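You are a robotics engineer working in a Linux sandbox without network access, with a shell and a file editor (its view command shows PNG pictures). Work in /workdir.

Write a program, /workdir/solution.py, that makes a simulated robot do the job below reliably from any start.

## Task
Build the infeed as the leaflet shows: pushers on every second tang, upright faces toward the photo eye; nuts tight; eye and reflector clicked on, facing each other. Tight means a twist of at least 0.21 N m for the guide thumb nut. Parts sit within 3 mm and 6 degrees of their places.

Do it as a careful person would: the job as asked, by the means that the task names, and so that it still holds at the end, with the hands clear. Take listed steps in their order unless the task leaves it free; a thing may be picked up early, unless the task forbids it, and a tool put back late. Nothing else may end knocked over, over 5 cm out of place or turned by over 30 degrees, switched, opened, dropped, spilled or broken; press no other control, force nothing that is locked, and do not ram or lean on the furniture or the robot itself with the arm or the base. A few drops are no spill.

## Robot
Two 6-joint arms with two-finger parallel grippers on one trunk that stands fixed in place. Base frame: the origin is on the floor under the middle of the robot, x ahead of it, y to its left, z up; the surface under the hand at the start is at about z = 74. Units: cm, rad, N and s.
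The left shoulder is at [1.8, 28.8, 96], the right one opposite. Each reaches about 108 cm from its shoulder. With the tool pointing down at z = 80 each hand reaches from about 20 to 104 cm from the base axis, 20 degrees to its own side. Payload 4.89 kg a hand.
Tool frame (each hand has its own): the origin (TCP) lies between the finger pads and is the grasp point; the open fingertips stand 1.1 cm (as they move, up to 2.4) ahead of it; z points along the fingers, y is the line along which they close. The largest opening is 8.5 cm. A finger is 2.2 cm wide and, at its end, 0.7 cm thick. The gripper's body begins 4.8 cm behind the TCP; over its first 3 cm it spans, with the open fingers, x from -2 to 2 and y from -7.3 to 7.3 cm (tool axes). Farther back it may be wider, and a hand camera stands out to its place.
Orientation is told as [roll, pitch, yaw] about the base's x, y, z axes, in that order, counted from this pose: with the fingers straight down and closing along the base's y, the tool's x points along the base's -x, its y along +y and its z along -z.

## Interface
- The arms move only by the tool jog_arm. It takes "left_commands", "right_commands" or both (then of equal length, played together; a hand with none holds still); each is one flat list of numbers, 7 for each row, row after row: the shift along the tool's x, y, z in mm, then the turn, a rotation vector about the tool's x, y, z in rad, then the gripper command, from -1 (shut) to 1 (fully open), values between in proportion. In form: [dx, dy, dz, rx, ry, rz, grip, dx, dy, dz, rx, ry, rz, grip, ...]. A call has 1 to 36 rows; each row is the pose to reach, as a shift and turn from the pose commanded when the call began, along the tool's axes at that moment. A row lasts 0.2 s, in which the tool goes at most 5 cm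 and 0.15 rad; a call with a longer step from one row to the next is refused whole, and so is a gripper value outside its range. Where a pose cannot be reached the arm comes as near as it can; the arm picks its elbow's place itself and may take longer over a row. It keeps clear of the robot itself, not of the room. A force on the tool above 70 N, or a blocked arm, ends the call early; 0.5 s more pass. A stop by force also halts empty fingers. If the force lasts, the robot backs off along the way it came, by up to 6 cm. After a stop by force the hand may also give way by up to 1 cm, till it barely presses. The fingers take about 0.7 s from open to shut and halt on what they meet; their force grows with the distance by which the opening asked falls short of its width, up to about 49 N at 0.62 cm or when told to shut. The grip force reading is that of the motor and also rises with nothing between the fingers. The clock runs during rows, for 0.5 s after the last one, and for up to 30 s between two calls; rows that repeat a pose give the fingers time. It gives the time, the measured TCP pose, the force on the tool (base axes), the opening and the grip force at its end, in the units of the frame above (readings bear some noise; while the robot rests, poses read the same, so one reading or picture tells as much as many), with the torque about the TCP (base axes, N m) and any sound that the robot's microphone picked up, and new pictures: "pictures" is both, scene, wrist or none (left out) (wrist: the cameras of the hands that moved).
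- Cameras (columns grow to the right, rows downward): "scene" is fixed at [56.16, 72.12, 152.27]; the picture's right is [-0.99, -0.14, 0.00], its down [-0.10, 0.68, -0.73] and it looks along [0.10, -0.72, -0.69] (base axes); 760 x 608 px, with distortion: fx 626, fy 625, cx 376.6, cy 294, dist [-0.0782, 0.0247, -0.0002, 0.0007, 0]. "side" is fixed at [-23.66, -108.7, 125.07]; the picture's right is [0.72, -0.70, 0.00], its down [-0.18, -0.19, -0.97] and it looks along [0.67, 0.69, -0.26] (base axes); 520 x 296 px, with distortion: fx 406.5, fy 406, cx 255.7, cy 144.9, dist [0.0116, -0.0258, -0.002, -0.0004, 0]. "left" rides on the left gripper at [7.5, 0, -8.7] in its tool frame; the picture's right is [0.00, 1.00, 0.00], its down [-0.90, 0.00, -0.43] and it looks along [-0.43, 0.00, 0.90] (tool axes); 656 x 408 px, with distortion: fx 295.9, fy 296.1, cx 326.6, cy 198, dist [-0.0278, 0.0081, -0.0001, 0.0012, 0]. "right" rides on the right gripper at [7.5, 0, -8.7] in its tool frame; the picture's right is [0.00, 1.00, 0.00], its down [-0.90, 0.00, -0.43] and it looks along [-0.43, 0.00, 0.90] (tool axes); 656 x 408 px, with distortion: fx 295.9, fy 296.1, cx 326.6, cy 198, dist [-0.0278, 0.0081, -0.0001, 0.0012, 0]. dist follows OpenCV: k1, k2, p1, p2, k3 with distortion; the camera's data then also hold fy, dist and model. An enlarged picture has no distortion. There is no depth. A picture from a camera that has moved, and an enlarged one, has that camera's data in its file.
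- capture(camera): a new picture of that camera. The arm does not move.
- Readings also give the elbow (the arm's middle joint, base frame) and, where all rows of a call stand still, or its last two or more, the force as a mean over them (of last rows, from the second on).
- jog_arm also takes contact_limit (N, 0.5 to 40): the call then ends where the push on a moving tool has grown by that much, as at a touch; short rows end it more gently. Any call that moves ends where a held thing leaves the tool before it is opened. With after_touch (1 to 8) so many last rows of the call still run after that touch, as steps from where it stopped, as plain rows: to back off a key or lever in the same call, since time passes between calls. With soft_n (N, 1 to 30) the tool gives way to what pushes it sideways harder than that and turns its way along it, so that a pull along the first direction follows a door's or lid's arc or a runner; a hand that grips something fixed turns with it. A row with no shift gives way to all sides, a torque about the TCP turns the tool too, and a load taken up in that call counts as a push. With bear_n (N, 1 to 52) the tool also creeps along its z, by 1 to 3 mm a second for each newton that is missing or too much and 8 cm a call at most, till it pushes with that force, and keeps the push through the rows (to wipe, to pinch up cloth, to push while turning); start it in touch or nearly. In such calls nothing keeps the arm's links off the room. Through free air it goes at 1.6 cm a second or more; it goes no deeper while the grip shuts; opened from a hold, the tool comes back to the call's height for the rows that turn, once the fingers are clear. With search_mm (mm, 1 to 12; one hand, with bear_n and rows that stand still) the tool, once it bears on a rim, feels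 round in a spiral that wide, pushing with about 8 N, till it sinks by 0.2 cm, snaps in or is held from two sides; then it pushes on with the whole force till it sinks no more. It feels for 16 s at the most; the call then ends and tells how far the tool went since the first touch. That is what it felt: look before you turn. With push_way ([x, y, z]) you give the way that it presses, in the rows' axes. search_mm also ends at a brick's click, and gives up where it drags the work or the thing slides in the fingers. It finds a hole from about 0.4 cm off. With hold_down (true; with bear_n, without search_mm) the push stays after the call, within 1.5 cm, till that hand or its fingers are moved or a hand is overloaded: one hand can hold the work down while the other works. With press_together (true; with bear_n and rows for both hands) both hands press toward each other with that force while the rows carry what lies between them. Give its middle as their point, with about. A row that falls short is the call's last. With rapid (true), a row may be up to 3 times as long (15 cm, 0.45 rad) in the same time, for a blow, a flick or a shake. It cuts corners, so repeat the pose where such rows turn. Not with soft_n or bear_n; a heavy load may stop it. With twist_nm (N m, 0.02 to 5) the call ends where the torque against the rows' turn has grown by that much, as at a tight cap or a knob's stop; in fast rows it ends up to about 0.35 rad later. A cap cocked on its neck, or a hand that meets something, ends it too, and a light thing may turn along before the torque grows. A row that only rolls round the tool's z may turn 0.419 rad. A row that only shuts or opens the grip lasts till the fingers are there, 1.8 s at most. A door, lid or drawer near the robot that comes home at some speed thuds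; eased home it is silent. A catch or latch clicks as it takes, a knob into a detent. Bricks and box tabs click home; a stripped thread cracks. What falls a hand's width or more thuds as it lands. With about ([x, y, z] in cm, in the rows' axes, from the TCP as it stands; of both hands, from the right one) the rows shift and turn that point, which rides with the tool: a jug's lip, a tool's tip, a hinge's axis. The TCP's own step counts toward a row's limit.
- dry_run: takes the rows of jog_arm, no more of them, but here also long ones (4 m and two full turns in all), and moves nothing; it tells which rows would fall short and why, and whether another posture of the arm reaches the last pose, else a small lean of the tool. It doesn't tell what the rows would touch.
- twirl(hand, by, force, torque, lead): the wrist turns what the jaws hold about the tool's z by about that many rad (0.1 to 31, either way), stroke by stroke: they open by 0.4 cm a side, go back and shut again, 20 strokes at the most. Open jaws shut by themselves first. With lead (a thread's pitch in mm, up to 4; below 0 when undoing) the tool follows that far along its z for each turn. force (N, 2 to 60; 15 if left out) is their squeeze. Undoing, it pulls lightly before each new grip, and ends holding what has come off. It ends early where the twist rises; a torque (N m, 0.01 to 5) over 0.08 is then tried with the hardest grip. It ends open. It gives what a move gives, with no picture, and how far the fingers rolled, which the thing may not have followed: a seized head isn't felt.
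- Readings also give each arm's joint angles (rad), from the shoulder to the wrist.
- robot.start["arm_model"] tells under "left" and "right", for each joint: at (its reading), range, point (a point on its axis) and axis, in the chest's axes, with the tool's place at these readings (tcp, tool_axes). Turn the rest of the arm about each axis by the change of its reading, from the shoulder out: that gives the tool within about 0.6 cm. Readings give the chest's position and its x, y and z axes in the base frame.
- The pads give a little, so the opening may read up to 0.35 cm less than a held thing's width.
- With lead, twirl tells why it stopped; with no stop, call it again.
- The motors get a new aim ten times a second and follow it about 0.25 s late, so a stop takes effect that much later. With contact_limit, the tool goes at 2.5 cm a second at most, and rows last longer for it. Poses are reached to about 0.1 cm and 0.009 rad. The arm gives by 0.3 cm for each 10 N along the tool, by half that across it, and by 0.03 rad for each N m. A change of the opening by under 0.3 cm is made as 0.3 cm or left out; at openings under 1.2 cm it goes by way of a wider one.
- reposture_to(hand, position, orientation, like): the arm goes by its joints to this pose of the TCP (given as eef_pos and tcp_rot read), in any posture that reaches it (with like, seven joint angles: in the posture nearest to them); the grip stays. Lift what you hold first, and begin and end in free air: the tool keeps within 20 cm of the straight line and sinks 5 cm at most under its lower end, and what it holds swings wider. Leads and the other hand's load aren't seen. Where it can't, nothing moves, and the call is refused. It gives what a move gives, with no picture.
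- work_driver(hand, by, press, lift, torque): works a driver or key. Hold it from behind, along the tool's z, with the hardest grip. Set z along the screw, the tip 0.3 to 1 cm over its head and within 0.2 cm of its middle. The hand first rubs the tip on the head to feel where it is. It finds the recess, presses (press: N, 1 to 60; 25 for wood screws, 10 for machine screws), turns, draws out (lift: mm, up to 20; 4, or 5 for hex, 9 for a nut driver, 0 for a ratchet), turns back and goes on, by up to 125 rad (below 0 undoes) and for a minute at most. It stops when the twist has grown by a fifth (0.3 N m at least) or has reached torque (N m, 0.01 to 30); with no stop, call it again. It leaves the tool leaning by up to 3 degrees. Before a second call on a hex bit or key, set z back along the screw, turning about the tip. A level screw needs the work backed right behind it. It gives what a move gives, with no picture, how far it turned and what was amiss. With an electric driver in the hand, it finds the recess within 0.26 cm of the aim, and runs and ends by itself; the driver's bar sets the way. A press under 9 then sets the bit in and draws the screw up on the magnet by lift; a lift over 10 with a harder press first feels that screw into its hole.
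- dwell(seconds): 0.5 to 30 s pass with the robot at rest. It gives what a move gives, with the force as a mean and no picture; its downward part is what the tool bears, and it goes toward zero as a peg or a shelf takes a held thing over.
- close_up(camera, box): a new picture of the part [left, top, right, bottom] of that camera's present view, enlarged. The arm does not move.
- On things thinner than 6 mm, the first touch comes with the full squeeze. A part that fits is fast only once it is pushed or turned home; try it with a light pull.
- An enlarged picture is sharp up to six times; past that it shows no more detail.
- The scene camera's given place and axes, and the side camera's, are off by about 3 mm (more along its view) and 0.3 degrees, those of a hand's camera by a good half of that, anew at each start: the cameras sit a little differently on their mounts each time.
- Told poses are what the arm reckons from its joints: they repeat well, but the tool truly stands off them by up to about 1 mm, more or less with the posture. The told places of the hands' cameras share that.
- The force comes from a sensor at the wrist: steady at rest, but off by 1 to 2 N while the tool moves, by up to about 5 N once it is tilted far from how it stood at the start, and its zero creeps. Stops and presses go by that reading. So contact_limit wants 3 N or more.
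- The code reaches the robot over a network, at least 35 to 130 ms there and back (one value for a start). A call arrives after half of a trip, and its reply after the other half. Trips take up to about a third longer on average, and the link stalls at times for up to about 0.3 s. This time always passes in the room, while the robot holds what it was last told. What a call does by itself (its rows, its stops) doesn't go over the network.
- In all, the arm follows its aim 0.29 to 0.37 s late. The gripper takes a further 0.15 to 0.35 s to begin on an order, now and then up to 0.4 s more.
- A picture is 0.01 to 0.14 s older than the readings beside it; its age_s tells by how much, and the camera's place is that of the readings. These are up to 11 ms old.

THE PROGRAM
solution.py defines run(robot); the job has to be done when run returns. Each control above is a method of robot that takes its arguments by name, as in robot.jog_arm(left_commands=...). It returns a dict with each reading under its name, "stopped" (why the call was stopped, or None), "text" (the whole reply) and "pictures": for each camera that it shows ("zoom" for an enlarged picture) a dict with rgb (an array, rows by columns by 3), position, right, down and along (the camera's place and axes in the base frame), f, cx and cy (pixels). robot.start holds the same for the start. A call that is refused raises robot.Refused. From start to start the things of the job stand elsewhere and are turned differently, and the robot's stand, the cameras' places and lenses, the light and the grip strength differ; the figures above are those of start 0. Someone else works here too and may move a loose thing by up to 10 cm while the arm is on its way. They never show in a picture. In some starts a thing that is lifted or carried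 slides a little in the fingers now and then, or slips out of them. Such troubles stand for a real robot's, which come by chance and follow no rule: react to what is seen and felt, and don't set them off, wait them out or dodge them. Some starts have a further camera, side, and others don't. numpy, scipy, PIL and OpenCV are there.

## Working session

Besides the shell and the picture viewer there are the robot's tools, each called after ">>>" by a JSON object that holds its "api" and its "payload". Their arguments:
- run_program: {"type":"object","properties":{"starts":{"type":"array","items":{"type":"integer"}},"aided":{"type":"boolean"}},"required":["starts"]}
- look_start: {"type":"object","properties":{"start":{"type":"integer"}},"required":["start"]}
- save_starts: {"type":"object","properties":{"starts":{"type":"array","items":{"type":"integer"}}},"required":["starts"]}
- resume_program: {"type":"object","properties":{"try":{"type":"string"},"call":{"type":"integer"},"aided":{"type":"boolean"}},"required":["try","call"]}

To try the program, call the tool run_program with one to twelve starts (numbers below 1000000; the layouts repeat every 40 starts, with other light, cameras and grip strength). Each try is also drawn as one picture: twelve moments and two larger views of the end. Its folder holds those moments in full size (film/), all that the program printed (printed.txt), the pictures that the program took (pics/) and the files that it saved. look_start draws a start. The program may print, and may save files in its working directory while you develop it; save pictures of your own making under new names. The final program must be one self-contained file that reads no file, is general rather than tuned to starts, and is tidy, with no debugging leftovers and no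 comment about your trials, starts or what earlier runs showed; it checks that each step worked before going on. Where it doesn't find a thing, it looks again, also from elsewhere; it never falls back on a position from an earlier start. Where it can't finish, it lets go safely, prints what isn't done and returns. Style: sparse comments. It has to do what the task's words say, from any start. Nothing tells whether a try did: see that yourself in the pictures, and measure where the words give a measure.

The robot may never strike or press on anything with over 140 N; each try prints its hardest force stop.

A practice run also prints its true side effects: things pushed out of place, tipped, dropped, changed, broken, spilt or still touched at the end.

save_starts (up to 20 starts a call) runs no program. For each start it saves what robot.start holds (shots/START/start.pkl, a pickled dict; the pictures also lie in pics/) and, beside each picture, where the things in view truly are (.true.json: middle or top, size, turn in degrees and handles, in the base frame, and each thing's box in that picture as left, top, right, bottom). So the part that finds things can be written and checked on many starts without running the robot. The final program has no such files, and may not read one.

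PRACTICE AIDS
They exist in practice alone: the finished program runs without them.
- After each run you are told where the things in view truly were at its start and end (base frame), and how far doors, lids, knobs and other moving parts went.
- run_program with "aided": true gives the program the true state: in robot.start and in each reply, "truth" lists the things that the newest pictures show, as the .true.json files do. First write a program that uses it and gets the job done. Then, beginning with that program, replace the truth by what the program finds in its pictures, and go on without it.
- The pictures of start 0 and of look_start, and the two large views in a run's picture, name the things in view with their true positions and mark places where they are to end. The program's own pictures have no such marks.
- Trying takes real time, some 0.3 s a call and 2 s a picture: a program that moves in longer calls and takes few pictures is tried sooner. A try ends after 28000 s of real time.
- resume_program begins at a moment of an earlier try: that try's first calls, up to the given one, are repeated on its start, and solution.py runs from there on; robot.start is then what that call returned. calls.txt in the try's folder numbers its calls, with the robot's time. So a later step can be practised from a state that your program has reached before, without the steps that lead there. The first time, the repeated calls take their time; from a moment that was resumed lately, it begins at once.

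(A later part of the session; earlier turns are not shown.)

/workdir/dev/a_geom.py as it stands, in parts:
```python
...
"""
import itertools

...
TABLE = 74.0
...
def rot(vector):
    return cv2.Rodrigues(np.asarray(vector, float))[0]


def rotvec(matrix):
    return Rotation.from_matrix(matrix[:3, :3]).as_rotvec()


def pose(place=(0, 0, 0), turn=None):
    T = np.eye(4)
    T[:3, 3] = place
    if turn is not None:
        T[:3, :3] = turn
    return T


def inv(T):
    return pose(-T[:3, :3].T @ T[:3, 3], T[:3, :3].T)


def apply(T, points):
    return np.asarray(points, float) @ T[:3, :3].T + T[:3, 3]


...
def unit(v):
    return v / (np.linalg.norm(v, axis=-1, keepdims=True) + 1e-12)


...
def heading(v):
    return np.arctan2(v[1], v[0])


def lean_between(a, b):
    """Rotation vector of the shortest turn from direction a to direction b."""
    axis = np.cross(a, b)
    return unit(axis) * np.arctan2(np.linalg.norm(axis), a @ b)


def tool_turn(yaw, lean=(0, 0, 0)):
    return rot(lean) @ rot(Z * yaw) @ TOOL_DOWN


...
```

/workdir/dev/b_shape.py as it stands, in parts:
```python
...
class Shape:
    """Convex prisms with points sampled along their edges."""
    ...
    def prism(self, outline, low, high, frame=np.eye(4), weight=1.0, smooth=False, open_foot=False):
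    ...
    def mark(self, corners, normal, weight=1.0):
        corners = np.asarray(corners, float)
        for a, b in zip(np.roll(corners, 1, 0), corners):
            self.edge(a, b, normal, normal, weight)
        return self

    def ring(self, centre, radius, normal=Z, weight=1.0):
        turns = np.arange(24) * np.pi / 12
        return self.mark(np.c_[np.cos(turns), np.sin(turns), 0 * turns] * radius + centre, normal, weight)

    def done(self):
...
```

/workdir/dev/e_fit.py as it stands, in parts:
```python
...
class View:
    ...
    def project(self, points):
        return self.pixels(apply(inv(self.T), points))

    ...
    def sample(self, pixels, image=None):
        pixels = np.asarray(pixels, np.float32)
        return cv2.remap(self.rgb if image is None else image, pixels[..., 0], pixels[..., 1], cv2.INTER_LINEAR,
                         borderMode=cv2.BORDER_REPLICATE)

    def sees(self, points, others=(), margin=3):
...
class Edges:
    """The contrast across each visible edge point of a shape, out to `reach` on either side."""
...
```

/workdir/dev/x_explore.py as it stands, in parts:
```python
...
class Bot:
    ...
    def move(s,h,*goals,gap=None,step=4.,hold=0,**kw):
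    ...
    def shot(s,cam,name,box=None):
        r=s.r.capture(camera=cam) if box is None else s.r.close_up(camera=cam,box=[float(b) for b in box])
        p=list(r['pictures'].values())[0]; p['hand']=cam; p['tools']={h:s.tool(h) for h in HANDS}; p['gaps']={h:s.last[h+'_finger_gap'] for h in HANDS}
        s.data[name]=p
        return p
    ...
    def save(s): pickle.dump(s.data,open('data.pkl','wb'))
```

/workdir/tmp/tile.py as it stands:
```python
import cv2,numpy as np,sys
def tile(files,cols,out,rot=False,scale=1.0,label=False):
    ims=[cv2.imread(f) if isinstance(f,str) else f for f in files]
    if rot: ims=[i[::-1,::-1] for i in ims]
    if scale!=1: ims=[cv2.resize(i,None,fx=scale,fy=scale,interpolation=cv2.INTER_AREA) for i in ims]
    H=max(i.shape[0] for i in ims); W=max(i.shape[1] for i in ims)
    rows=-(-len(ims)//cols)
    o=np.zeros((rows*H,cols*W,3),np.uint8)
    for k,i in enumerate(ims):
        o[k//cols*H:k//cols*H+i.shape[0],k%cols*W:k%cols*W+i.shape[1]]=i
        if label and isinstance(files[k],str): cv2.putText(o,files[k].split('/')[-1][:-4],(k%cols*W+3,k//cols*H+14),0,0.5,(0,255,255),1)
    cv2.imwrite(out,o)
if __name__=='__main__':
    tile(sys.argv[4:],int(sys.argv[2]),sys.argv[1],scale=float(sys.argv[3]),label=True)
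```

View /workdir/tmp/a.png

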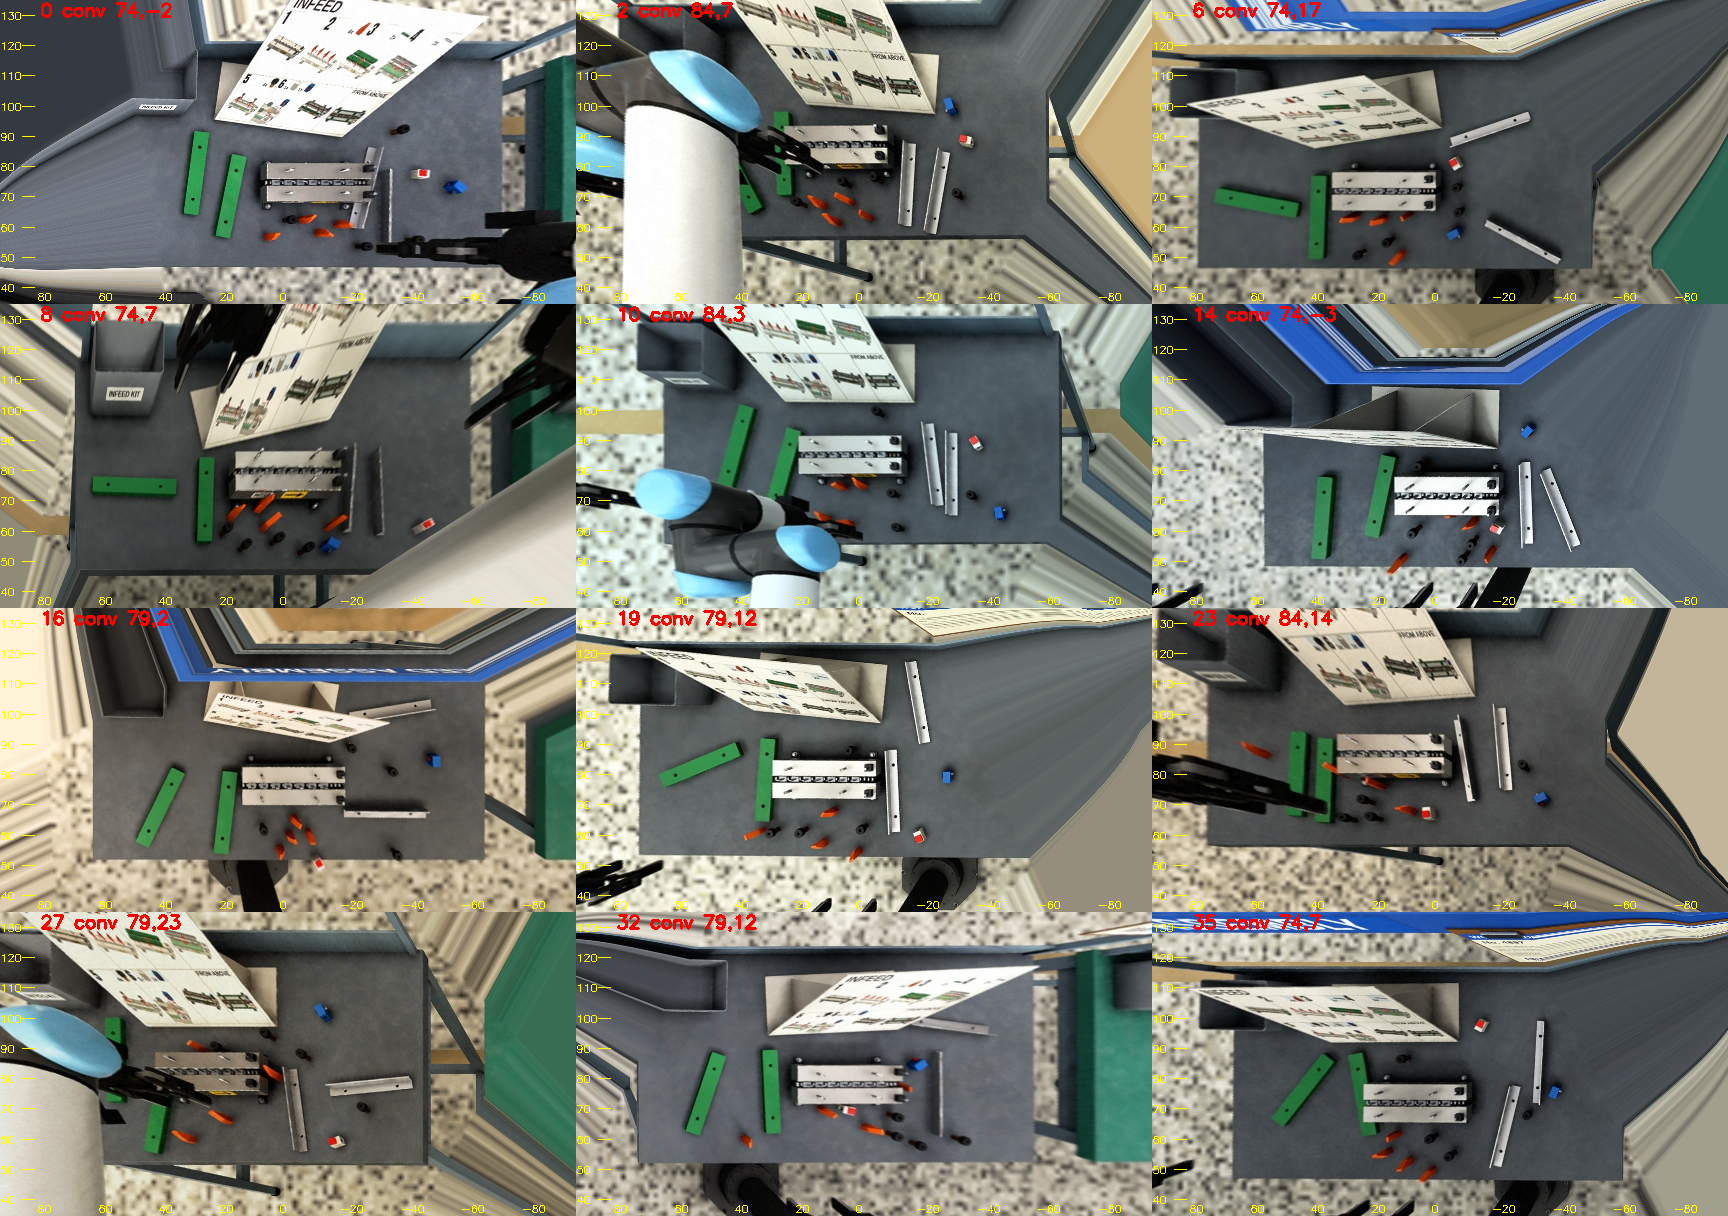

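```bash
cd /workdir; cat > dev/c_parts.py <<'E'
# ---------------------------------------------------------------- the kit
# Conveyor frame: origin on the deck at the middle tang, x toward the photo eye, y toward the eye's side.
# Part frames: origin under the socket or between the holes, z up as built, x the way the part faces.

DECK = 4.4
TANG_PITCH = 3.81
STUD = np.array([8.5, 3.5, 2.6])
PEG = np.array([16.2, 4.0, 2.5])
ACROSS_Y = pose(turn=rot(X * np.pi / 2))
ALONG_X = pose(turn=np.column_stack([Y, Z, X]))
HALF_TURN = pose(turn=rot(Z * np.pi))
SIGNS = ((1, 1), (-1, 1), (-1, -1), (1, -1))


def rectangle(x, y, z, half_x, half_y):
    return [(x + i * half_x, y + j * half_y, z) for i, j in SIGNS]


def conveyor_shape():
    shape = Shape(0.25)
    for side in (1, -1):
        y = side * PEG[1]
        shape.box((-14.42, 17.9), (side * 1.03, side * 5.97), (-2.5, 0), weight=0.2)
        shape.box((PEG[0] - 1.07, PEG[0] + 1.07), (y - 1.08, y + 1.08), (0, 1.26))
        shape.box((PEG[0] - 0.42, PEG[0] + 0.42), (y - 0.42, y + 0.42), (1.26, PEG[2] - 0.1), weight=0)
        shape.mark(rectangle(PEG[0], y, PEG[2], 0.3, 0.3), Z, 2)
    for i, j in SIGNS:
        shape.rod(i * STUD[0], j * STUD[1], 0.4, (0, STUD[2] - 0.1), sides=8, weight=0)
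        shape.ring(STUD * [i, j, 1], 0.3)
    for x in np.arange(-3, 4) * TANG_PITCH:
        shape.mark(rectangle(x, 0, -0.22, 1.19, 0.8), Z)
        shape.box((x - 0.5, x + 0.5), (-0.2, 0.2), (-0.22, 1.22), weight=0.5)
        shape.mark(rectangle(x, 0, 1.41, 0.4, 0.1), Z)
    shape.box((-14.4, 17.9), (-1.03, 1.03), (-2.5, -0.3), weight=0)
    for x in (-10.9, 14.4):
        shape.box((x - 1.5, x + 1.5), (-5.5, 5.5), (-DECK, -2.5), weight=0)
        shape.box((x - 1.5, x + 1.5), (-8.6, 8.6), (-DECK, 0.4 - DECK), weight=0)
        for y in (-7.3, 7.3):
            shape.rod(x, y, 0.8, (-DECK, 1.1 - DECK), sides=8, weight=0)
    return shape.done()


def leaflet_shape():
    sheet = pose((0, -9.4, 0.2), rot(-X * 0.5))
    shape = Shape(1.0).box((-21, 21), (0, 0.2), (0, 30), frame=sheet)
    shape.box((-21, 21), (-9.2, 9.65), (0, 0.3), weight=0)
    return shape.box((-15, 15), (0.3, 10), (6, 28), frame=sheet, weight=0).done()


def finger_reach(gap):
    """How far the fingertips stand ahead of the TCP."""
    return np.sqrt(5.75 ** 2 - (gap / 2 - 0.565) ** 2) - 3.33


@functools.lru_cache(maxsize=None)
def gripper_shape(gap):
    tip, inner = finger_reach(gap), gap / 2
    shape = Shape(1.0)
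    for side in (1, -1):
        shape.box((-1.1, 1.1), (side * inner, side * (inner + 0.72)), (tip - 1, tip), weight=0)
        shape.box((-1.1, 1.1), (side * inner, side * (inner + 1.42)), (tip - 4, tip - 0.7), weight=0)
        shape.box((-1.9, 1.9), (side * max(inner - 1, 0), side * (inner + 3.3)), (-6, tip - 3.9), weight=0)
    shape.box((-2, 2), (-7.3, 7.3), (-9.5, -4.8), weight=0)
    shape.box((-5.6, 3.8), (-4.3, 4.3), (-21, -7.8), weight=0)
    shape.box((-6.5, 6.5), (-6.5, 6.5), (-30, -18), weight=0)
    shape.box((3.8, 9.8), (-2.2, 2.2), (-12.2, -8.9), weight=0)
    return shape.done()


class Kind:
    """One sort of part.

    grips: closing axis, width, a point between the faces, and how far past it the fingertips go.
    rests: the direction that points down as it may lie, and how many turns it then is from upright.
    """

    def __init__(self, name, shape, paints, grips, rests, twins=(), turned=False):
        self.name, self.shape, self.paints, self.grips = name, shape.done(), paints, grips
        self.twins, self.turned = [np.eye(4), *twins], turned
        self.long = self.shape.radius > 10
        self.rests = [(unit(np.array(down, float)), turns) for down, turns in rests]

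    def lying(self, down, place, yaw):
        """Its pose on the table with its middle over `place`."""
        turn = rot(Z * yaw) @ (rot(lean_between(down, -Z)) if down[2] < 0.999 else rot(X * np.pi))
        middle = turn @ self.shape.middle
        return pose((place[0] - middle[0], place[1] - middle[1], TABLE - (self.shape.corners @ turn[2]).min()), turn)

    def rest(self, T):
        return max(self.rests, key=lambda rest: -rest[0] @ T[2, :3])


CONVEYOR, LEAFLET = conveyor_shape(), leaflet_shape()
PUSHER = Kind(
    "pusher",
    Shape(0.15).prism([(-1.08, 0), (1.08, 0), (1.08, 4.56), (0.49, 4.56), (-1.08, 2.12)], -0.79, 0.79, ACROSS_Y),
    ["orange"], [(Y, 1.6, (0, 0, 2.1), 0.5), (X, 2.2, (0, 0, 1.2), 0.7)],
    [(-Z, 0), (Y, 1), (-Y, 1), (X, 1), (-X, 1), ((-2.44, 0, 1.57), 2)])
STRIP = Kind(
    "wear strip",
    Shape(0.3).box((-13.48, 13.48), (-2.39, 2.39), (0, 1.19)).ring((8.5, 0, 1.19), 0.6).ring((-8.5, 0, 1.19), 0.6),
    ["green"], [(Y, 4.8, (0, 0, 0.6), 0.3)], [(-Z, 0)], [HALF_TURN])
GUIDE = Kind(
    "side guide",
    Shape(0.3).box((-13.5, 13.5), (-1.25, 1.37), (0, 0.37)).box((-13.5, 13.5), (1.37, 1.74), (0, 2.05))
    .ring((8.5, 0, 0.37), 0.5).ring((-8.5, 0, 0.37), 0.5),
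    ["pale", "pale"], [(Y, 0.4, (0, 1.555, 1.3), 0.55)], [(-Z, 0)])
NUT = Kind(
    "thumb nut",
    Shape(0.15).rod(0, 0, 1.39, (2.15, 3.18)).rod(0, 0, 0.79, (0, 2.15)).ring((0, 0, 3.18), 0.48),
    ["dark", "dark"], [(Y, 2.8, (0, 0, 2.65), 0.55)], [(-Z, 0), ((2.15, 0, -0.6), 1), (X, 1), (Z, 2)], turned=True)
EYE = Kind(
    "photo eye",
    Shape(0.15).box((-1.19, 1.19), (-1.18, 1.18), (0, 3.59)).rod(0, 2.35, 0.72, (1.19, 1.6), frame=ALONG_X, weight=2)
    .rod(0, 2.57, 0.36, (-1.98, -1.19), frame=ALONG_X, weight=2).mark(rectangle(0, 0, 0, 0.56, 0.56), -Z, 2),
    ["blue", "dark", "pale"],
    [(Y, 2.4, (0, 0, 2.0), 0.6), (X, 3.6, (-0.19, 0, 2.5), 0.6), (Z, 3.6, (0, 0, 1.8), 0.6)],
    [(Y, 1), (-Y, 1), (-Z, 0), (Z, 2), ((1.63, 0, -0.41), 1), ((-2.21, 0, -0.79), 1)])
REFLECTOR = Kind(
    "reflector",
    Shape(0.15).box((-0.88, 0.88), (-1.19, 1.19), (0, 3.59)).box((0.88, 1.23), (-0.99, 0.99), (1.21, 3.38), weight=2)
    .mark(rectangle(0, 0, 0, 0.56, 0.56), -Z, 2),
    ["pale", "red"],
    [(Y, 2.4, (0, 0, 2.0), 0.6), (X, 2.15, (0.18, 0, 2.3), 0.6), (Z, 3.6, (0, 0, 1.8), 0.6)],
    [(-X, 1), (-Z, 0), (Y, 1), (-Y, 1), (X, 1), (Z, 2)])
KIT = {PUSHER: 4, STRIP: 2, GUIDE: 2, NUT: 4, EYE: 1, REFLECTOR: 1}


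E
sed -i 's/^import itertools/import functools\nimport itertools/' dev/a_geom.py
cat > dev/f_scene.py <<'E'
# ---------------------------------------------------------------- finding things

class Part:
    def __init__(self, kind, T, score=0.0):
        self.kind, self.T, self.score = kind, T, score

    @property
    def body(self):
        return self.kind.shape, self.T

    @property
    def middle(self):
        return apply(self.T, self.kind.shape.middle)


def cover(view, bodies, grow=0):
    """The pixels that these shapes take up."""
    mask = np.zeros(view.size[::-1], np.uint8)
    for shape, T in bodies:
        to_camera = inv(view.T) @ T
        for solid in shape.solids:
            local = apply(to_camera, solid)
            if local[:, 2].min() > 0.5:
                cv2.fillConvexPoly(mask, cv2.convexHull(np.rint(view.pixels(local)).astype(np.int32)), 1)
    return cv2.dilate(mask, np.ones((2 * grow + 1,) * 2, np.uint8)) > 0


def paints(rgb, bench):
    """Masks for the colours of the kit, told apart relative to the colour of the bench."""
    relative = (rgb + 4) / (bench + 4)
    r, g, b = np.moveaxis(relative, -1, 0)
    most, least = relative.max(-1), relative.min(-1)
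    warm = (r > 1.9 * g) & (r > 2.5 * b) & (r > 0.7)
    red = warm & (g - b < 0.1 * r)
    return {"orange": warm & ~red, "red": red, "green": (g > 1.5 * r) & (g > 1.3 * b) & (g > 0.4),
            "blue": (b > 2.0 * r) & (b > 1.25 * g) & (b > 0.4), "pale": (least > 1.3) & (most < 1.6 * least),
            "dark": (g < 0.64) & (b < 0.64) & (r < 0.9)}


def best_place(views, inside, outside, places):
    """Of these (x, y, yaw), the one where the inside points look brightest against the outside points."""
    total = np.zeros(len(places))
    cos, sin = np.cos(places[:, 2:]), np.sin(places[:, 2:])
    points = np.vstack([inside, outside])
    world = np.stack([places[:, :1] + cos * points[:, 0] - sin * points[:, 1],
                      places[:, 1:2] + sin * points[:, 0] + cos * points[:, 1], 0 * cos + points[:, 2]], -1)
    for view in views:
        light = np.log(cv2.GaussianBlur(view.rgb.min(2), (0, 0), 1.5) + 20)
        light[cover(view, view.blockers, 3)] = np.nan
        light[[0, -1]] = light[:, [0, -1]] = np.nan
        for i in range(0, len(places), 5000):
            values = view.sample(view.project(world[i:i + 5000]), light)
            total[i:i + 5000] += np.nansum(np.clip(values[:, :len(inside)] - values[:, len(inside):], -0.3, 0.7), 1)
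    return places[total.argmax()]


def grid_of(*axes):
    return np.stack(np.meshgrid(*axes, indexing="ij"), -1).reshape(-1, len(axes))


class Scene:
    """Where the conveyor, the leaflet and the parts are."""

    def __init__(self):
        self.conveyor = self.leaflet = self.bench = None
        self.loose, self.built = [], []

    def bodies(self, without=None):
        fixed = [(shape, T) for shape, T in ((CONVEYOR, self.conveyor), (LEAFLET, self.leaflet)) if T is not None]
        return fixed + [part.body for part in self.loose + self.built if part is not without]

    def on_bench(self, points, margin=0.0):
        local = apply(inv(self.conveyor), points)
        return (np.abs(local[..., 0] + 2) < 65 - margin) & (np.abs(local[..., 1] - 8) < 35 - margin)

    def find_conveyor(self, views):
        pairs = [((x, s * a), (x, s * b)) for x in np.linspace(-13, 14, 7) for s in (1, -1)
                 for a, b in ((2, 0.6), (5.2, 6.9))]
        pairs += [((a, y), (b, y)) for y in (-5, -2.2, 2.2, 5) for a, b in ((-13.6, -15.4), (14.2, 18.8))]
        pairs += [((14.0, y), (16.4, y)) for y in (-4, 4)] * 3
        inside, outside = (np.c_[side, np.full(len(side), TABLE + DECK)] for side in np.swapaxes(pairs, 0, 1))
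        place = best_place(views, inside, outside, grid_of(np.arange(58, 98, 0.8), np.arange(-30, 42, 0.8),
                                                           np.arange(-0.15, 0.16, 0.075) - np.pi / 2))
        place = best_place(views, inside, outside, place + grid_of(np.arange(-1, 1.1, 0.25), np.arange(-3, 3.1, 0.25),
                                                                   np.arange(-0.06, 0.07, 0.02)))
        T = pose((*place[:2], TABLE + DECK), rot(Z * place[2]))
        T, score, _ = fit(views, CONVEYOR, T, (0.6, 1.2, 0, 0, 0, 0.03))
        self.conveyor = T if score > 0.4 else None
        return self.conveyor is not None

    def find_leaflet(self, views):
        pairs = [((x, 1.0), (x, -1.5)) for x in np.linspace(-20, 20, 11)]
        pairs += [((s * 20.2, up), (s * 22.5, up)) for up in (1, 3, 6, 10, 15) for s in (1, -1)]
        inside, outside = (np.c_[side[:, 0], side[:, 1] * 0.48 - 9.4, side[:, 1] * 0.88 + TABLE]
                           for side in np.swapaxes(pairs, 0, 1))
        around = grid_of(np.arange(16, 38, 0.8), np.arange(-16, 20, 1.0), np.arange(-0.28, 0.29, 0.035))
        place = best_place(views, inside, outside, around + [*self.conveyor[:2, 3], heading(self.conveyor[:, 0])])
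        T = pose((*place[:2], TABLE), rot(Z * place[2]))
        self.leaflet = fit(views, LEAFLET, T, (0.8, 0.8, 0, 0, 0, 0.03), self.bodies())[0]

    def open_bench(self, view, bodies, grow=2):
        """The pixels that show the bench or something not yet known on it."""
        rim = [(x, y) for x in np.linspace(-67, 63, 27) for y in (-27, 43)]
        rim += [(x, y) for x in (-67, 63) for y in np.linspace(-27, 43, 15)]
        columns, rows = np.arange(0, view.size[0] + 7, 8), np.arange(0, view.size[1] + 7, 8)
        local = apply(inv(self.conveyor), view.ground(grid_of(rows, columns)[:, ::-1], TABLE + 1))
        depth = np.minimum(65 - np.abs(local[:, 0] + 2), 35 - np.abs(local[:, 1] - 8)).reshape(len(rows), -1)
        pixels = grid_of(np.arange(view.size[1]), np.arange(view.size[0]))[:, ::-1].reshape(*view.size[::-1], 2)
        inside = view.sample(pixels / 8, np.clip(depth, -20, 20).astype(np.float32)) > 0
        return inside & ~cover(view, view.blockers, 4) & ~cover(view, bodies, grow)

    def colour_share(self, view, part, others):
        """How much of what should show of a part has its colours, and how many pixels should show."""
        mine = cover(view, [part.body]) & ~cover(view, view.blockers, 3)
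        rows, columns = np.nonzero(mine)
        if len(rows) < 20:
            return 0.0, 0
        pick = np.linspace(0, len(rows) - 1, 200).astype(int)
        pixels = np.c_[columns[pick], rows[pick]]
        seen = view.sees(view.ground(pixels, apply(part.T, part.kind.shape.corners)[:, 2].max()), others)
        if not seen.any():
            return 0.0, 0
        masks = paints(view.sample(pixels[None, seen])[0], self.bench)
        return np.any([masks[name] for name in part.kind.paints], 0).mean(), len(rows) * seen.mean()

    def settle(self, views, part, reach, others):
        """Fits a part that lies on the bench; true if its edges and colours bear it out."""
        shape = part.kind.shape
        upright_round = part.kind.turned and abs(part.T[2, 2]) > 0.99
        turn = 0 if upright_round else min(reach / shape.radius, 0.25)
        T, score, count = fit(views, shape, part.T, (reach, reach, 0, 0, 0, turn), others)
        found = Part(part.kind, T, score)
        shares, sizes = np.array([self.colour_share(view, found, others) for view in views]).T
        if count < 0.15 * len(shape.points) or not sizes.any():
            return None
        share = shares @ sizes / sizes.sum()
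        good = score > 0.4 and share > (0.25 if part.kind is GUIDE else 0.65)
        found.score = score + 0.3 * share if good else 0.0
        return found

    def guesses(self, view, kind, blob, masks, free, rests):
        """Poses of a small part that fill a blob of its colours, best first."""
        rows, columns = np.nonzero(blob)
        centre = np.array([columns.mean(), rows.mean()])
        pad = int(3.5 * view.focal[0] / np.linalg.norm(view.ground([centre], TABLE)[0] - view.T[:3, 3]))
        corner = np.maximum(centre.astype(int) - pad, 0)
        window = np.s_[corner[1]:int(centre[1]) + pad, corner[0]:int(centre[0]) + pad]
        shows = free[window]
        found = []
        for down, _ in rests:
            for yaw in np.arange(1 if kind.turned and abs(down[2]) > 0.99 else 24) * np.pi / 12:
                height = apply(kind.lying(down, (0, 0), yaw), kind.shape.middle)[2]
                place, aim = view.ground([centre], height)[0], centre
                for _ in range(2):
                    T = kind.lying(down, place, yaw)
                    labels = np.zeros(shows.shape, np.uint8)
                    solids = [apply(T, solid) for solid in kind.shape.solids]
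                    for i in np.argsort([-np.linalg.norm(solid.mean(0) - view.T[:3, 3]) for solid in solids]):
                        outline = np.rint((view.project(solids[i]) - corner) * 4).astype(np.int32)
                        cv2.fillConvexPoly(labels, cv2.convexHull(outline), int(i) + 1, shift=2)
                    labels[~shows] = 0
                    keyed = np.isin(labels, [i + 1 for i, name in enumerate(kind.paints) if name == masks["key"]])
                    if not keyed.any():
                        break
                    aim = aim + centre - corner - np.argwhere(keyed).mean(0)[::-1]
                    tried, place = T, view.ground([aim], height)[0]
                else:
                    match = sum(np.sum((labels == i + 1) & masks[name][window]) for i, name in enumerate(kind.paints))
                    found.append((match / np.sum((labels > 0) | blob[window]), tuple(down), tried))
        return sorted(found, key=lambda guess: -guess[0])

    def small_part(self, views, view, kind, blob, masks, free, tries):
        best = None
        for rests in (kind.rests[:2 if kind is EYE else 1], kind.rests[2 if kind is EYE else 1:]):
            tried = []
            for overlap, _, T in self.guesses(view, kind, blob, masks, free, rests):
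                if overlap < 0.5 or len(tried) >= tries:
                    break
                if all(np.linalg.norm(rotvec(inv(T) @ other)) > 0.4 for other in tried):
                    tried.append(T)
                    part = self.settle(views, Part(kind, T), 0.35, self.bodies())
                    if part and part.score > (best.score + 0.01 if best else 0):
                        best = part
            if best and best.score > 0.95:
                break
        return best

    def find_small(self, views, kind, key, tries=3):
        for view in views:
            masks = paints(cv2.GaussianBlur(view.rgb, (0, 0), 0.7), self.bench)
            masks["key"] = key
            free = self.open_bench(view, self.bodies(), 1)
            scale = view.focal[0] / (view.T[2, 3] - TABLE)
            kernel = cv2.getStructuringElement(cv2.MORPH_ELLIPSE, (int((1.2 if kind is NUT else 0.4) * scale) | 1,) * 2)
            count, labels, stats, centres = cv2.connectedComponentsWithStats(
                cv2.morphologyEx((masks[key] & free).astype(np.uint8), cv2.MORPH_OPEN, kernel))
            for i in range(1, count):
                spot = view.ground([centres[i]], TABLE + 1.5)[0]
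                ray = spot - view.T[:3, 3]
                area = stats[i, 4] * (ray @ view.T[:3, 2]) ** 3 / np.linalg.norm(ray) / view.focal[0] ** 2
                if 1.2 < area < 22 and all(np.linalg.norm(part.middle[:2] - spot[:2]) > 1.6 for part in self.loose):
                    part = self.small_part(views, view, kind, labels == i, masks, free, tries)
                    if part:
                        self.loose.append(part)

    def find_long(self, views, kind):
        cell = 0.4
        xs, ys = np.arange(-30, 46, cell) + self.conveyor[0, 3], np.arange(-70, 70, cell) + self.conveyor[1, 3]
        ground = grid_of(xs, ys, [TABLE + 1.0]).reshape(len(xs), len(ys), 3)
        votes, looks = np.zeros((2, len(xs), len(ys)), np.float32)
        for view in views:
            free = self.open_bench(view, self.bodies())
            free[[0, -1]] = free[:, [0, -1]] = False
            pixels = view.project(ground)
            looks += view.sample(pixels, free.astype(np.float32))
            votes += view.sample(pixels, (free & paints(view.rgb, self.bench)[kind.paints[0]]).astype(np.float32))
        evidence = (votes - 0.3 * looks) / np.maximum(looks, 1)
        half_width = np.ptp(kind.shape.corners[:, 1]) / 2
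        offsets = grid_of(np.arange(-40, 41) * cell, np.arange(-40, 41) * cell).reshape(81, 81, 2)
        yaws = np.arange(60) * np.pi / 60
        for _ in range(4):
            if np.sum(evidence > 0.2) * cell ** 2 < 15:
                return
            scores = []
            for yaw in yaws:
                along, across = np.abs(np.moveaxis(offsets @ rot(Z * yaw)[:2, :2], -1, 0))
                inside = (along < 13.5) & (across < half_width)
                rim = (along < 15) & (across < half_width + 0.8) & ~inside
                scores.append(cv2.filter2D(evidence, -1, ((inside - 0.6 * rim) / inside.sum()).astype(np.float32)))
            k, i, j = np.unravel_index(np.argmax(scores), (len(yaws), len(xs), len(ys)))
            if scores[k][i, j] < 0.17:
                return
            guesses = [kind.lying(-Z, ground[i, j], yaws[k] + flip) for flip in (0, np.pi)[:3 - len(kind.twins)]]
            parts = [self.settle(views, Part(kind, T), 1.3, self.bodies()) for T in guesses]
            best = max(filter(None, parts), key=lambda part: part.score, default=None)
            if best and best.score:
                self.loose.append(best)
            along, across = np.abs(np.moveaxis((ground - ground[i, j]) @ rot(Z * yaws[k]), -1, 0))[:2]
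            evidence[(along < 14.5) & (across < half_width + 0.7)] = 0

    def observe(self, views):
        """Brings the list of loose parts up to date with wide pictures."""
        bare = [view.rgb[self.open_bench(view, self.bodies())][::7] for view in views]
        if sum(map(len, bare)) > 500:
            self.bench = np.median(np.vstack(bare), 0)
        for part in list(self.loose):
            others = self.bodies(part)
            spots = apply(part.T, part.kind.shape.points[::5])
            near = [view for view in views if view.sees(spots, others).mean() > 0.6]
            found = self.settle(near, part, 0.4, others) if near else None
            if found and not found.score:
                self.loose.remove(part)
            elif found:
                part.T, part.score = found.T, found.score
        for kind, key in ((PUSHER, "orange"), (EYE, "blue"), (REFLECTOR, "red")):
            self.find_small(views, kind, key, 4)
        self.find_long(views, STRIP)
        self.find_long(views, GUIDE)
        self.find_small(views, NUT, "dark")


E
cat > tmp/lib.py <<'E'
import glob,pickle,sys,time,json,os
sys.path.insert(0,'/workdir/tmp')
exec(''.join(open(f).read() for f in sorted(glob.glob('/workdir/dev/[a-i]_*.py'))))
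from tile import tile
np.set_printoptions(precision=2,suppress=True,linewidth=170)
def draw(view,bodies):
    im=view.rgb[:,:,::-1].astype(np.uint8).copy()
    for shape,T in bodies:
        g=Edges(view,shape,T,0.1,[b for b in bodies if b[1] is not T])
        if g.count:
            for p in g.start: cv2.circle(im,tuple(np.rint(p*8).astype(int)),3,(255,0,255),-1,cv2.LINE_AA,3)
    return im
NAMES={'chain pusher':PUSHER,'wear strip':STRIP,'side guide':GUIDE,'guide thumb nut':NUT,'photo eye':EYE,'reflector':REFLECTOR}
def compare(scene,things):
    out=[]; used=set()
    for t in things:
        k=NAMES.get(t['name'])
        if not k: continue
        c=[p for p in scene.loose if p.kind is k and np.linalg.norm(p.middle[:2]-t['centre'][:2])<1.5]
        if not c: out.append(f"MISS {k.name} {t['centre'][:2]}"); continue
        p=c[0]; used.add(id(p)); e=np.linalg.norm(p.middle-t['centre'])
        ax=p.T[:3,0] if k not in (EYE,REFLECTOR) else (p.T[:3,0] if k is EYE else p.T[:3,1])
        a=np.degrees(heading(ax))-t['yaw']+(90 if k is EYE else 0)
        m={PUSHER:360,GUIDE:360,STRIP:180,NUT:1e-9}.get(k,180); a=(a+m/2)%m-m/2
        if e>0.7 or abs(a)>10 or (k not in(EYE,REFLECTOR) and p.T[2,2]<.99): out.append(f"BAD {k.name} {t['centre'][:2]} e{e:.1f} a{a:.0f} s{p.score:.2f} up{p.T[2,2]:.1f}")
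    out+=[f'EXTRA {p.kind.name} {p.middle[:2].round(0)} s{p.score:.2f}' for p in scene.loose if id(p) not in used]
    return out
E
cat dev/a_geom.py dev/d_kin.py dev/x_explore.py > solution.py; cat >> solution.py <<'E'
def run(robot):
    b=Bot(robot)
    for h,s in (('left',1),('right',-1)): b.move(h,pose([60,s*55,105],tool_turn(0)))
    for h,s in (('left',1),('right',-1)):
        for k,(x,y) in enumerate(((76,58),(80,32),(76,8))):
            b.move(h,pose([x,s*y,104],tool_turn(-s*np.pi/2)),step=4.9,hold=1)
            b.shot(h,f'{h}{k}')
        b.move(h,pose([55,s*55,105],tool_turn(0)),step=4.9)
    b.save()
E
```

```text
(no output)
```

>>> {"api": "run_program", "payload": {"starts": [25,19,27,16,9,5,6,17]}}

```text
start 25: the program ran to its end; ended at 26 s after 16 calls; force stops 0; side effects: none; picture: runs/008_start25/film.png
truly, at the start (base frame, cm): chain pusher middle [74.0, 8.5, 76.3], turned -97.0 degrees; chain pusher middle [66.7, 9.1, 76.3], turned 168.0 degrees; chain pusher middle [72.2, -12.3, 76.3], turned 12.0 degrees; chain pusher middle [72.1, -18.2, 76.3], turned 93.0 degrees; wear strip middle [83.9, 23.8, 74.6], turned 2.0 degrees; side guide middle [91.3, -23.1, 75.0], turned 0.0 degrees; wear strip middle [79.3, 44.2, 74.6], turned 69.0 degrees; side guide middle [89.9, -31.0, 75.0], turned 4.0 degrees; guide thumb nut middle [76.6, 2.1, 75.6], turned 162.0 degrees; guide thumb nut middle [79.5, 12.3, 75.6], turned -54.0 degrees; guide thumb nut middle [96.8, 5.6, 75.6], turned 136.0 degrees; guide thumb nut middle [65.9, 18.2, 75.6], turned -140.0 degrees; photo eye middle [84.3, -49.3, 75.2], turned 66.0 degrees; reflector middle [75.4, -4.6, 75.1], turned -127.0 degrees
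truly, at the end (base frame, cm): chain pusher middle [74.0, 8.5, 76.3], turned -97.0 degrees; chain pusher middle [66.7, 9.1, 76.3], turned 168.0 degrees; chain pusher middle [72.2, -12.3, 76.3], turned 12.0 degrees; chain pusher middle [72.1, -18.2, 76.3], turned 93.0 degrees; wear strip middle [83.9, 23.8, 74.6], turned 2.0 degrees; side guide middle [91.3, -23.1, 75.0], turned 0.0 degrees; wear strip middle [79.3, 44.2, 74.6], turned 69.0 degrees; side guide middle [89.9, -31.0, 75.0], turned 4.0 degrees; guide thumb nut middle [76.6, 2.1, 75.6], turned 162.0 degrees; guide thumb nut middle [79.5, 12.3, 75.6], turned -54.0 degrees; guide thumb nut middle [96.8, 5.6, 75.6], turned 136.0 degrees; guide thumb nut middle [65.9, 18.2, 75.6], turned -140.0 degrees; photo eye middle [84.3, -49.3, 75.2], turned 66.0 degrees; reflector middle [75.4, -4.6, 75.1], turned -127.0 degrees

start 19: the program ran to its end; ended at 28 s after 16 calls; force stops 0; side effects: none; picture: runs/008_start19/film.png
truly, at the start (base frame, cm): chain pusher middle [60.9, 33.5, 76.3], turned 109.0 degrees; chain pusher middle [67.6, 9.6, 76.3], turned 56.0 degrees; chain pusher middle [57.2, 12.8, 76.3], turned 10.0 degrees; chain pusher middle [54.4, 1.5, 76.3], turned -143.0 degrees; wear strip middle [77.7, 31.9, 74.6], turned -4.0 degrees; side guide middle [74.2, -9.8, 75.0], turned 3.0 degrees; wear strip middle [82.4, 53.2, 74.6], turned -67.0 degrees; side guide middle [103.4, -17.7, 75.0], turned 10.0 degrees; guide thumb nut middle [61.3, 19.0, 75.6], turned -50.0 degrees; guide thumb nut middle [62.5, -0.6, 75.6], turned -138.0 degrees; guide thumb nut middle [61.1, 28.4, 75.6], turned -89.0 degrees; guide thumb nut middle [87.8, 3.4, 75.6], turned -24.0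 degrees; photo eye middle [79.3, -27.9, 75.2], turned 5.0 degrees; reflector middle [59.8, -18.7, 75.1], turned -66.0 degrees
truly, at the end (base frame, cm): chain pusher middle [60.9, 33.5, 76.3], turned 109.0 degrees; chain pusher middle [67.6, 9.6, 76.3], turned 56.0 degrees; chain pusher middle [57.2, 12.8, 76.3], turned 10.0 degrees; chain pusher middle [54.4, 1.5, 76.3], turned -143.0 degrees; wear strip middle [77.7, 31.9, 74.6], turned -4.0 degrees; side guide middle [74.2, -9.8, 75.0], turned 3.0 degrees; wear strip middle [82.4, 53.2, 74.6], turned -67.0 degrees; side guide middle [103.4, -17.7, 75.0], turned 10.0 degrees; guide thumb nut middle [61.3, 19.0, 75.6], turned -50.0 degrees; guide thumb nut middle [62.5, -0.6, 75.6], turned -138.0 degrees; guide thumb nut middle [61.1, 28.4, 75.6], turned -89.0 degrees; guide thumb nut middle [87.8, 3.4, 75.6], turned -24.0 degrees; photo eye middle [79.3, -27.9, 75.2], turned 5.0 degrees; reflector middle [59.8, -18.7, 75.1], turned -66.0 degrees

start 27: the program ran to its end; ended at 28 s after 16 calls; force stops 0; side effects: none; picture: runs/008_start27/film.png
truly, at the start (base frame, cm): chain pusher middle [59.4, 30.1, 76.3], turned 0.0 degrees; chain pusher middle [65.6, 18.3, 76.3], turned 26.0 degrees; chain pusher middle [88.4, 25.9, 76.3], turned -127.0 degrees; chain pusher middle [79.8, 1.9, 76.3], turned -30.0 degrees; wear strip middle [68.2, 40.1, 74.6], turned -11.0 degrees; side guide middle [68.8, -4.3, 75.0], turned 7.0 degrees; wear strip middle [84.9, 54.4, 74.6], turned -179.0 degrees; side guide middle [76.3, -28.3, 75.0], turned -84.0 degrees; guide thumb nut middle [92.3, 3.8, 75.6], turned -148.0 degrees; guide thumb nut middle [69.0, -27.1, 75.6], turned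 -76.0 degrees; guide thumb nut middle [88.0, 19.4, 75.6], turned -9.0 degrees; guide thumb nut middle [85.8, -7.7, 75.6], turned -27.0 degrees; photo eye middle [100.0, -13.6, 75.2], turned 31.0 degrees; reflector middle [58.3, -17.6, 75.1], turned -161.0 degrees
truly, at the end (base frame, cm): chain pusher middle [59.4, 30.1, 76.3], turned 0.0 degrees; chain pusher middle [65.6, 18.3, 76.3], turned 26.0 degrees; chain pusher middle [88.4, 25.9, 76.3], turned -127.0 degrees; chain pusher middle [79.8, 1.9, 76.3], turned -30.0 degrees; wear strip middle [68.2, 40.1, 74.6], turned -11.0 degrees; side guide middle [68.8, -4.3, 75.0], turned 7.0 degrees; wear strip middle [84.9, 54.4, 74.6], turned -179.0 degrees; side guide middle [76.3, -28.3, 75.0], turned -84.0 degrees; guide thumb nut middle [92.3, 3.8, 75.6], turned -148.0 degrees; guide thumb nut middle [69.0, -27.1, 75.6], turned -76.0 degrees; guide thumb nut middle [88.0, 19.4, 75.6], turned -9.0 degrees; guide thumb nut middle [85.8, -7.7, 75.6], turned -27.0 degrees; photo eye middle [100.0, -13.6, 75.2], turned 31.0 degrees; reflector middle [58.3, -17.6, 75.1], turned -161.0 degrees

start 16: the program ran to its end; ended at 26 s after 16 calls; force stops 0; side effects: none; picture: runs/008_start16/film.png
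truly, at the start (base frame, cm): chain pusher middle [56.5, 3.2, 76.3], turned 82.0 degrees; chain pusher middle [61.2, 0.1, 76.3], turned -68.0 degrees; chain pusher middle [61.7, -6.1, 76.3], turned -180.0 degrees; chain pusher middle [66.5, -1.4, 76.3], turned -109.0 degrees; wear strip middle [68.6, 21.1, 74.6], turned -7.0 degrees; side guide middle [68.0, -31.5, 75.0], turned -91.0 degrees; wear strip middle [70.2, 42.4, 74.6], turned -26.0 degrees; side guide middle [101.8, -33.2, 75.0], turned 99.0 degrees; guide thumb nut middle [55.6, -34.1, 75.6], turned 93.0 degrees; guide thumb nut middle [63.7, 8.9, 75.6], turned -18.0 degrees; guide thumb nut middle [82.6, -32.6, 75.6], turned -143.0 degrees; guide thumb nut middle [90.1, -19.4, 75.6], turned -94.0 degrees; photo eye middle [85.8, -47.0, 75.2], turned 6.0 degrees; reflector middle [52.1, -9.3, 75.1], turned 119.0 degrees
truly, at the end (base frame, cm): chain pusher middle [56.5, 3.2, 76.3], turned 82.0 degrees; chain pusher middle [61.2, 0.1, 76.3], turned -68.0 degrees; chain pusher middle [61.7, -6.1, 76.3], turned -180.0 degrees; chain pusher middle [66.5, -1.4, 76.3], turned -109.0 degrees; wear strip middle [68.6, 21.1, 74.6], turned -7.0 degrees; side guide middle [68.0, -31.5, 75.0], turned -91.0 degrees; wear strip middle [70.2, 42.4, 74.6], turned -26.0 degrees; side guide middle [101.8, -33.2, 75.0], turned 99.0 degrees; guide thumb nut middle [55.6, -34.1, 75.6], turned 93.0 degrees; guide thumb nut middle [63.7, 8.9, 75.6], turned -18.0 degrees; guide thumb nut middle [82.6, -32.6, 75.6], turned -143.0 degrees; guide thumb nut middle [90.1, -19.4, 75.6], turned -94.0 degrees; photo eye middle [85.8, -47.0, 75.2], turned 6.0 degrees; reflector middle [52.1, -9.3, 75.1], turned 119.0 degrees

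start 9: the program ran to its end; ended at 27 s after 16 calls; force stops 0; side effects: none; picture: runs/008_start9/film.png
truly, at the start (base frame, cm): chain pusher middle [60.9, 38.6, 76.3], turned 36.0 degrees; chain pusher middle [69.0, 8.9, 76.3], turned -125.0 degrees; chain pusher middle [87.9, -2.5, 76.3], turned -158.0 degrees; chain pusher middle [70.0, -36.4, 76.3], turned -126.0 degrees; wear strip middle [75.5, 19.5, 74.6], turned -9.0 degrees; side guide middle [73.9, -23.6, 75.0], turned 1.0 degrees; wear strip middle [83.5, 29.6, 74.6], turned -7.0 degrees; side guide middle [89.1, -34.3, 75.0], turned 8.0 degrees; guide thumb nut middle [68.9, -3.5, 75.6], turned -165.0 degrees; guide thumb nut middle [70.4, -30.1, 75.6], turned -100.0 degrees; guide thumb nut middle [60.5, -12.3, 75.6], turned 50.0 degrees; guide thumb nut middle [60.8, -18.2, 75.6], turned -136.0 degrees; photo eye middle [82.8, -45.5, 75.2], turned -155.0 degrees; reflector middle [91.3, -21.0, 75.1], turned -64.0 degrees
truly, at the end (base frame, cm): chain pusher middle [60.9, 38.6, 76.3], turned 36.0 degrees; chain pusher middle [69.0, 8.9, 76.3], turned -125.0 degrees; chain pusher middle [87.9, -2.5, 76.3], turned -158.0 degrees; chain pusher middle [70.0, -36.4, 76.3], turned -126.0 degrees; wear strip middle [75.5, 19.5, 74.6], turned -9.0 degrees; side guide middle [73.9, -23.6, 75.0], turned 1.0 degrees; wear strip middle [83.5, 29.6, 74.6], turned -7.0 degrees; side guide middle [89.1, -34.3, 75.0], turned 8.0 degrees; guide thumb nut middle [68.9, -3.5, 75.6], turned -165.0 degrees; guide thumb nut middle [70.4, -30.1, 75.6], turned -100.0 degrees; guide thumb nut middle [60.5, -12.3, 75.6], turned 50.0 degrees; guide thumb nut middle [60.8, -18.2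, 75.6], turned -136.0 degrees; photo eye middle [82.8, -45.5, 75.2], turned -155.0 degrees; reflector middle [91.3, -21.0, 75.1], turned -64.0 degrees

start 5: the program ran to its end; ended at 27 s after 16 calls; force stops 0; side effects: none; picture: runs/008_start5/film.png
truly, at the start (base frame, cm): chain pusher middle [65.8, -0.6, 76.3], turned 158.0 degrees; chain pusher middle [80.3, 9.0, 76.3], turned -93.0 degrees; chain pusher middle [69.7, -5.6, 76.3], turned -78.0 degrees; chain pusher middle [68.0, -28.9, 76.3], turned -42.0 degrees; wear strip middle [70.4, 17.6, 74.6], turned 1.0 degrees; side guide middle [70.8, -36.7, 75.0], turned -8.0 degrees; wear strip middle [71.0, 26.2, 74.6], turned -6.0 degrees; side guide middle [73.9, -56.0, 75.0], turned -170.0 degrees; guide thumb nut middle [62.3, -18.3, 75.6], turned -124.0 degrees; guide thumb nut middle [90.6, -16.2, 75.6], turned -155.0 degrees; guide thumb nut middle [60.0, -24.9, 75.6], turned 81.0 degrees; guide thumb nut middle [57.8, 3.9, 75.6], turned 49.0 degrees; photo eye middle [75.6, -28.9, 75.2], turned 25.0 degrees; reflector middle [89.5, -28.6, 75.1], turned 15.0 degrees
truly, at the end (base frame, cm): chain pusher middle [65.8, -0.6, 76.3], turned 158.0 degrees; chain pusher middle [80.3, 9.0, 76.3], turned -93.0 degrees; chain pusher middle [69.7, -5.6, 76.3], turned -78.0 degrees; chain pusher middle [68.0, -28.9, 76.3], turned -42.0 degrees; wear strip middle [70.4, 17.6, 74.6], turned 1.0 degrees; side guide middle [70.8, -36.7, 75.0], turned -8.0 degrees; wear strip middle [71.0, 26.2, 74.6], turned -6.0 degrees; side guide middle [73.9, -56.0, 75.0], turned -170.0 degrees; guide thumb nut middle [62.3, -18.3, 75.6], turned -124.0 degrees; guide thumb nut middle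 [90.6, -16.2, 75.6], turned -155.0 degrees; guide thumb nut middle [60.0, -24.9, 75.6], turned 81.0 degrees; guide thumb nut middle [57.8, 3.9, 75.6], turned 49.0 degrees; photo eye middle [75.6, -28.9, 75.2], turned 25.0 degrees; reflector middle [89.5, -28.6, 75.1], turned 15.0 degrees

start 6: the program ran to its end; ended at 27 s after 16 calls; force stops 0; side effects: none; picture: runs/008_start6/film.png
truly, at the start (base frame, cm): chain pusher middle [64.0, 18.0, 76.3], turned 77.0 degrees; chain pusher middle [64.6, 27.4, 76.3], turned 61.0 degrees; chain pusher middle [52.2, 12.0, 76.3], turned 159.0 degrees; chain pusher middle [65.1, 9.8, 76.3], turned -60.0 degrees; wear strip middle [64.4, 39.1, 74.6], turned -2.0 degrees; side guide middle [93.1, -16.7, 75.0], turned 109.0 degrees; wear strip middle [69.1, 58.9, 74.6], turned 79.0 degrees; side guide middle [56.5, -27.5, 75.0], turned -118.0 degrees; guide thumb nut middle [66.7, -7.5, 75.6], turned -129.0 degrees; guide thumb nut middle [74.6, -6.9, 75.6], turned 61.0 degrees; guide thumb nut middle [53.0, 24.6, 75.6], turned -175.0 degrees; guide thumb nut middle [57.0, 15.4, 75.6], turned 127.0 degrees; photo eye middle [59.3, -5.7, 75.2], turned -61.0 degrees; reflector middle [82.0, -5.7, 75.1], turned 120.0 degrees
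truly, at the end (base frame, cm): chain pusher middle [64.0, 18.0, 76.3], turned 77.0 degrees; chain pusher middle [64.6, 27.4, 76.3], turned 61.0 degrees; chain pusher middle [52.2, 12.0, 76.3], turned 159.0 degrees; chain pusher middle [65.1, 9.8, 76.3], turned -60.0 degrees; wear strip middle [64.4, 39.1, 74.6], turned -2.0 degrees; side guide middle [93.1, -16.7, 75.0], turned 109.0 degrees; wear strip middle [69.1, 58.9, 74.6], turned 79.0 degrees; side guide middle [56.5, -27.5, 75.0], turned -118.0 degrees; guide thumb nut middle [66.7, -7.5, 75.6], turned -129.0 degrees; guide thumb nut middle [74.6, -6.9, 75.6], turned 61.0 degrees; guide thumb nut middle [53.0, 24.6, 75.6], turned -175.0 degrees; guide thumb nut middle [57.0, 15.4, 75.6], turned 127.0 degrees; photo eye middle [59.3, -5.7, 75.2], turned -61.0 degrees; reflector middle [82.0, -5.7, 75.1], turned 120.0 degrees

start 17: the program ran to its end; ended at 28 s after 16 calls; force stops 0; side effects: none; picture: runs/008_start17/film.png
truly, at the start (base frame, cm): chain pusher middle [55.9, 8.4, 76.3], turned 124.0 degrees; chain pusher middle [75.8, 24.5, 76.3], turned 144.0 degrees; chain pusher middle [86.9, 11.5, 76.3], turned -39.0 degrees; chain pusher middle [55.0, -9.5, 76.3], turned 99.0 degrees; wear strip middle [74.8, 31.8, 74.6], turned 178.0 degrees; side guide middle [82.9, -16.0, 75.0], turned -2.0 degrees; wear strip middle [73.5, 48.7, 74.6], turned 175.0 degrees; side guide middle [84.5, -28.3, 75.0], turned 172.0 degrees; guide thumb nut middle [68.1, -5.8, 75.6], turned -62.0 degrees; guide thumb nut middle [71.6, 10.4, 75.6], turned -85.0 degrees; guide thumb nut middle [68.8, 0.3, 75.6], turned 53.0 degrees; guide thumb nut middle [87.2, 5.2, 75.6], turned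 -39.0 degrees; photo eye middle [80.9, -40.2, 75.2], turned -160.0 degrees; reflector middle [61.8, 7.7, 75.1], turned 25.0 degrees
truly, at the end (base frame, cm): chain pusher middle [55.9, 8.4, 76.3], turned 124.0 degrees; chain pusher middle [75.8, 24.5, 76.3], turned 144.0 degrees; chain pusher middle [86.9, 11.5, 76.3], turned -39.0 degrees; chain pusher middle [55.0, -9.5, 76.3], turned 99.0 degrees; wear strip middle [74.8, 31.8, 74.6], turned 178.0 degrees; side guide middle [82.9, -16.0, 75.0], turned -2.0 degrees; wear strip middle [73.5, 48.7, 74.6], turned 175.0 degrees; side guide middle [84.5, -28.3, 75.0], turned 172.0 degrees; guide thumb nut middle [68.1, -5.8, 75.6], turned -62.0 degrees; guide thumb nut middle [71.6, 10.4, 75.6], turned -85.0 degrees; guide thumb nut middle [68.8, 0.3, 75.6], turned 53.0 degrees; guide thumb nut middle [87.2, 5.2, 75.6], turned -39.0 degrees; photo eye middle [80.9, -40.2, 75.2], turned -160.0 degrees; reflector middle [61.8, 7.7, 75.1], turned 25.0 degrees
```

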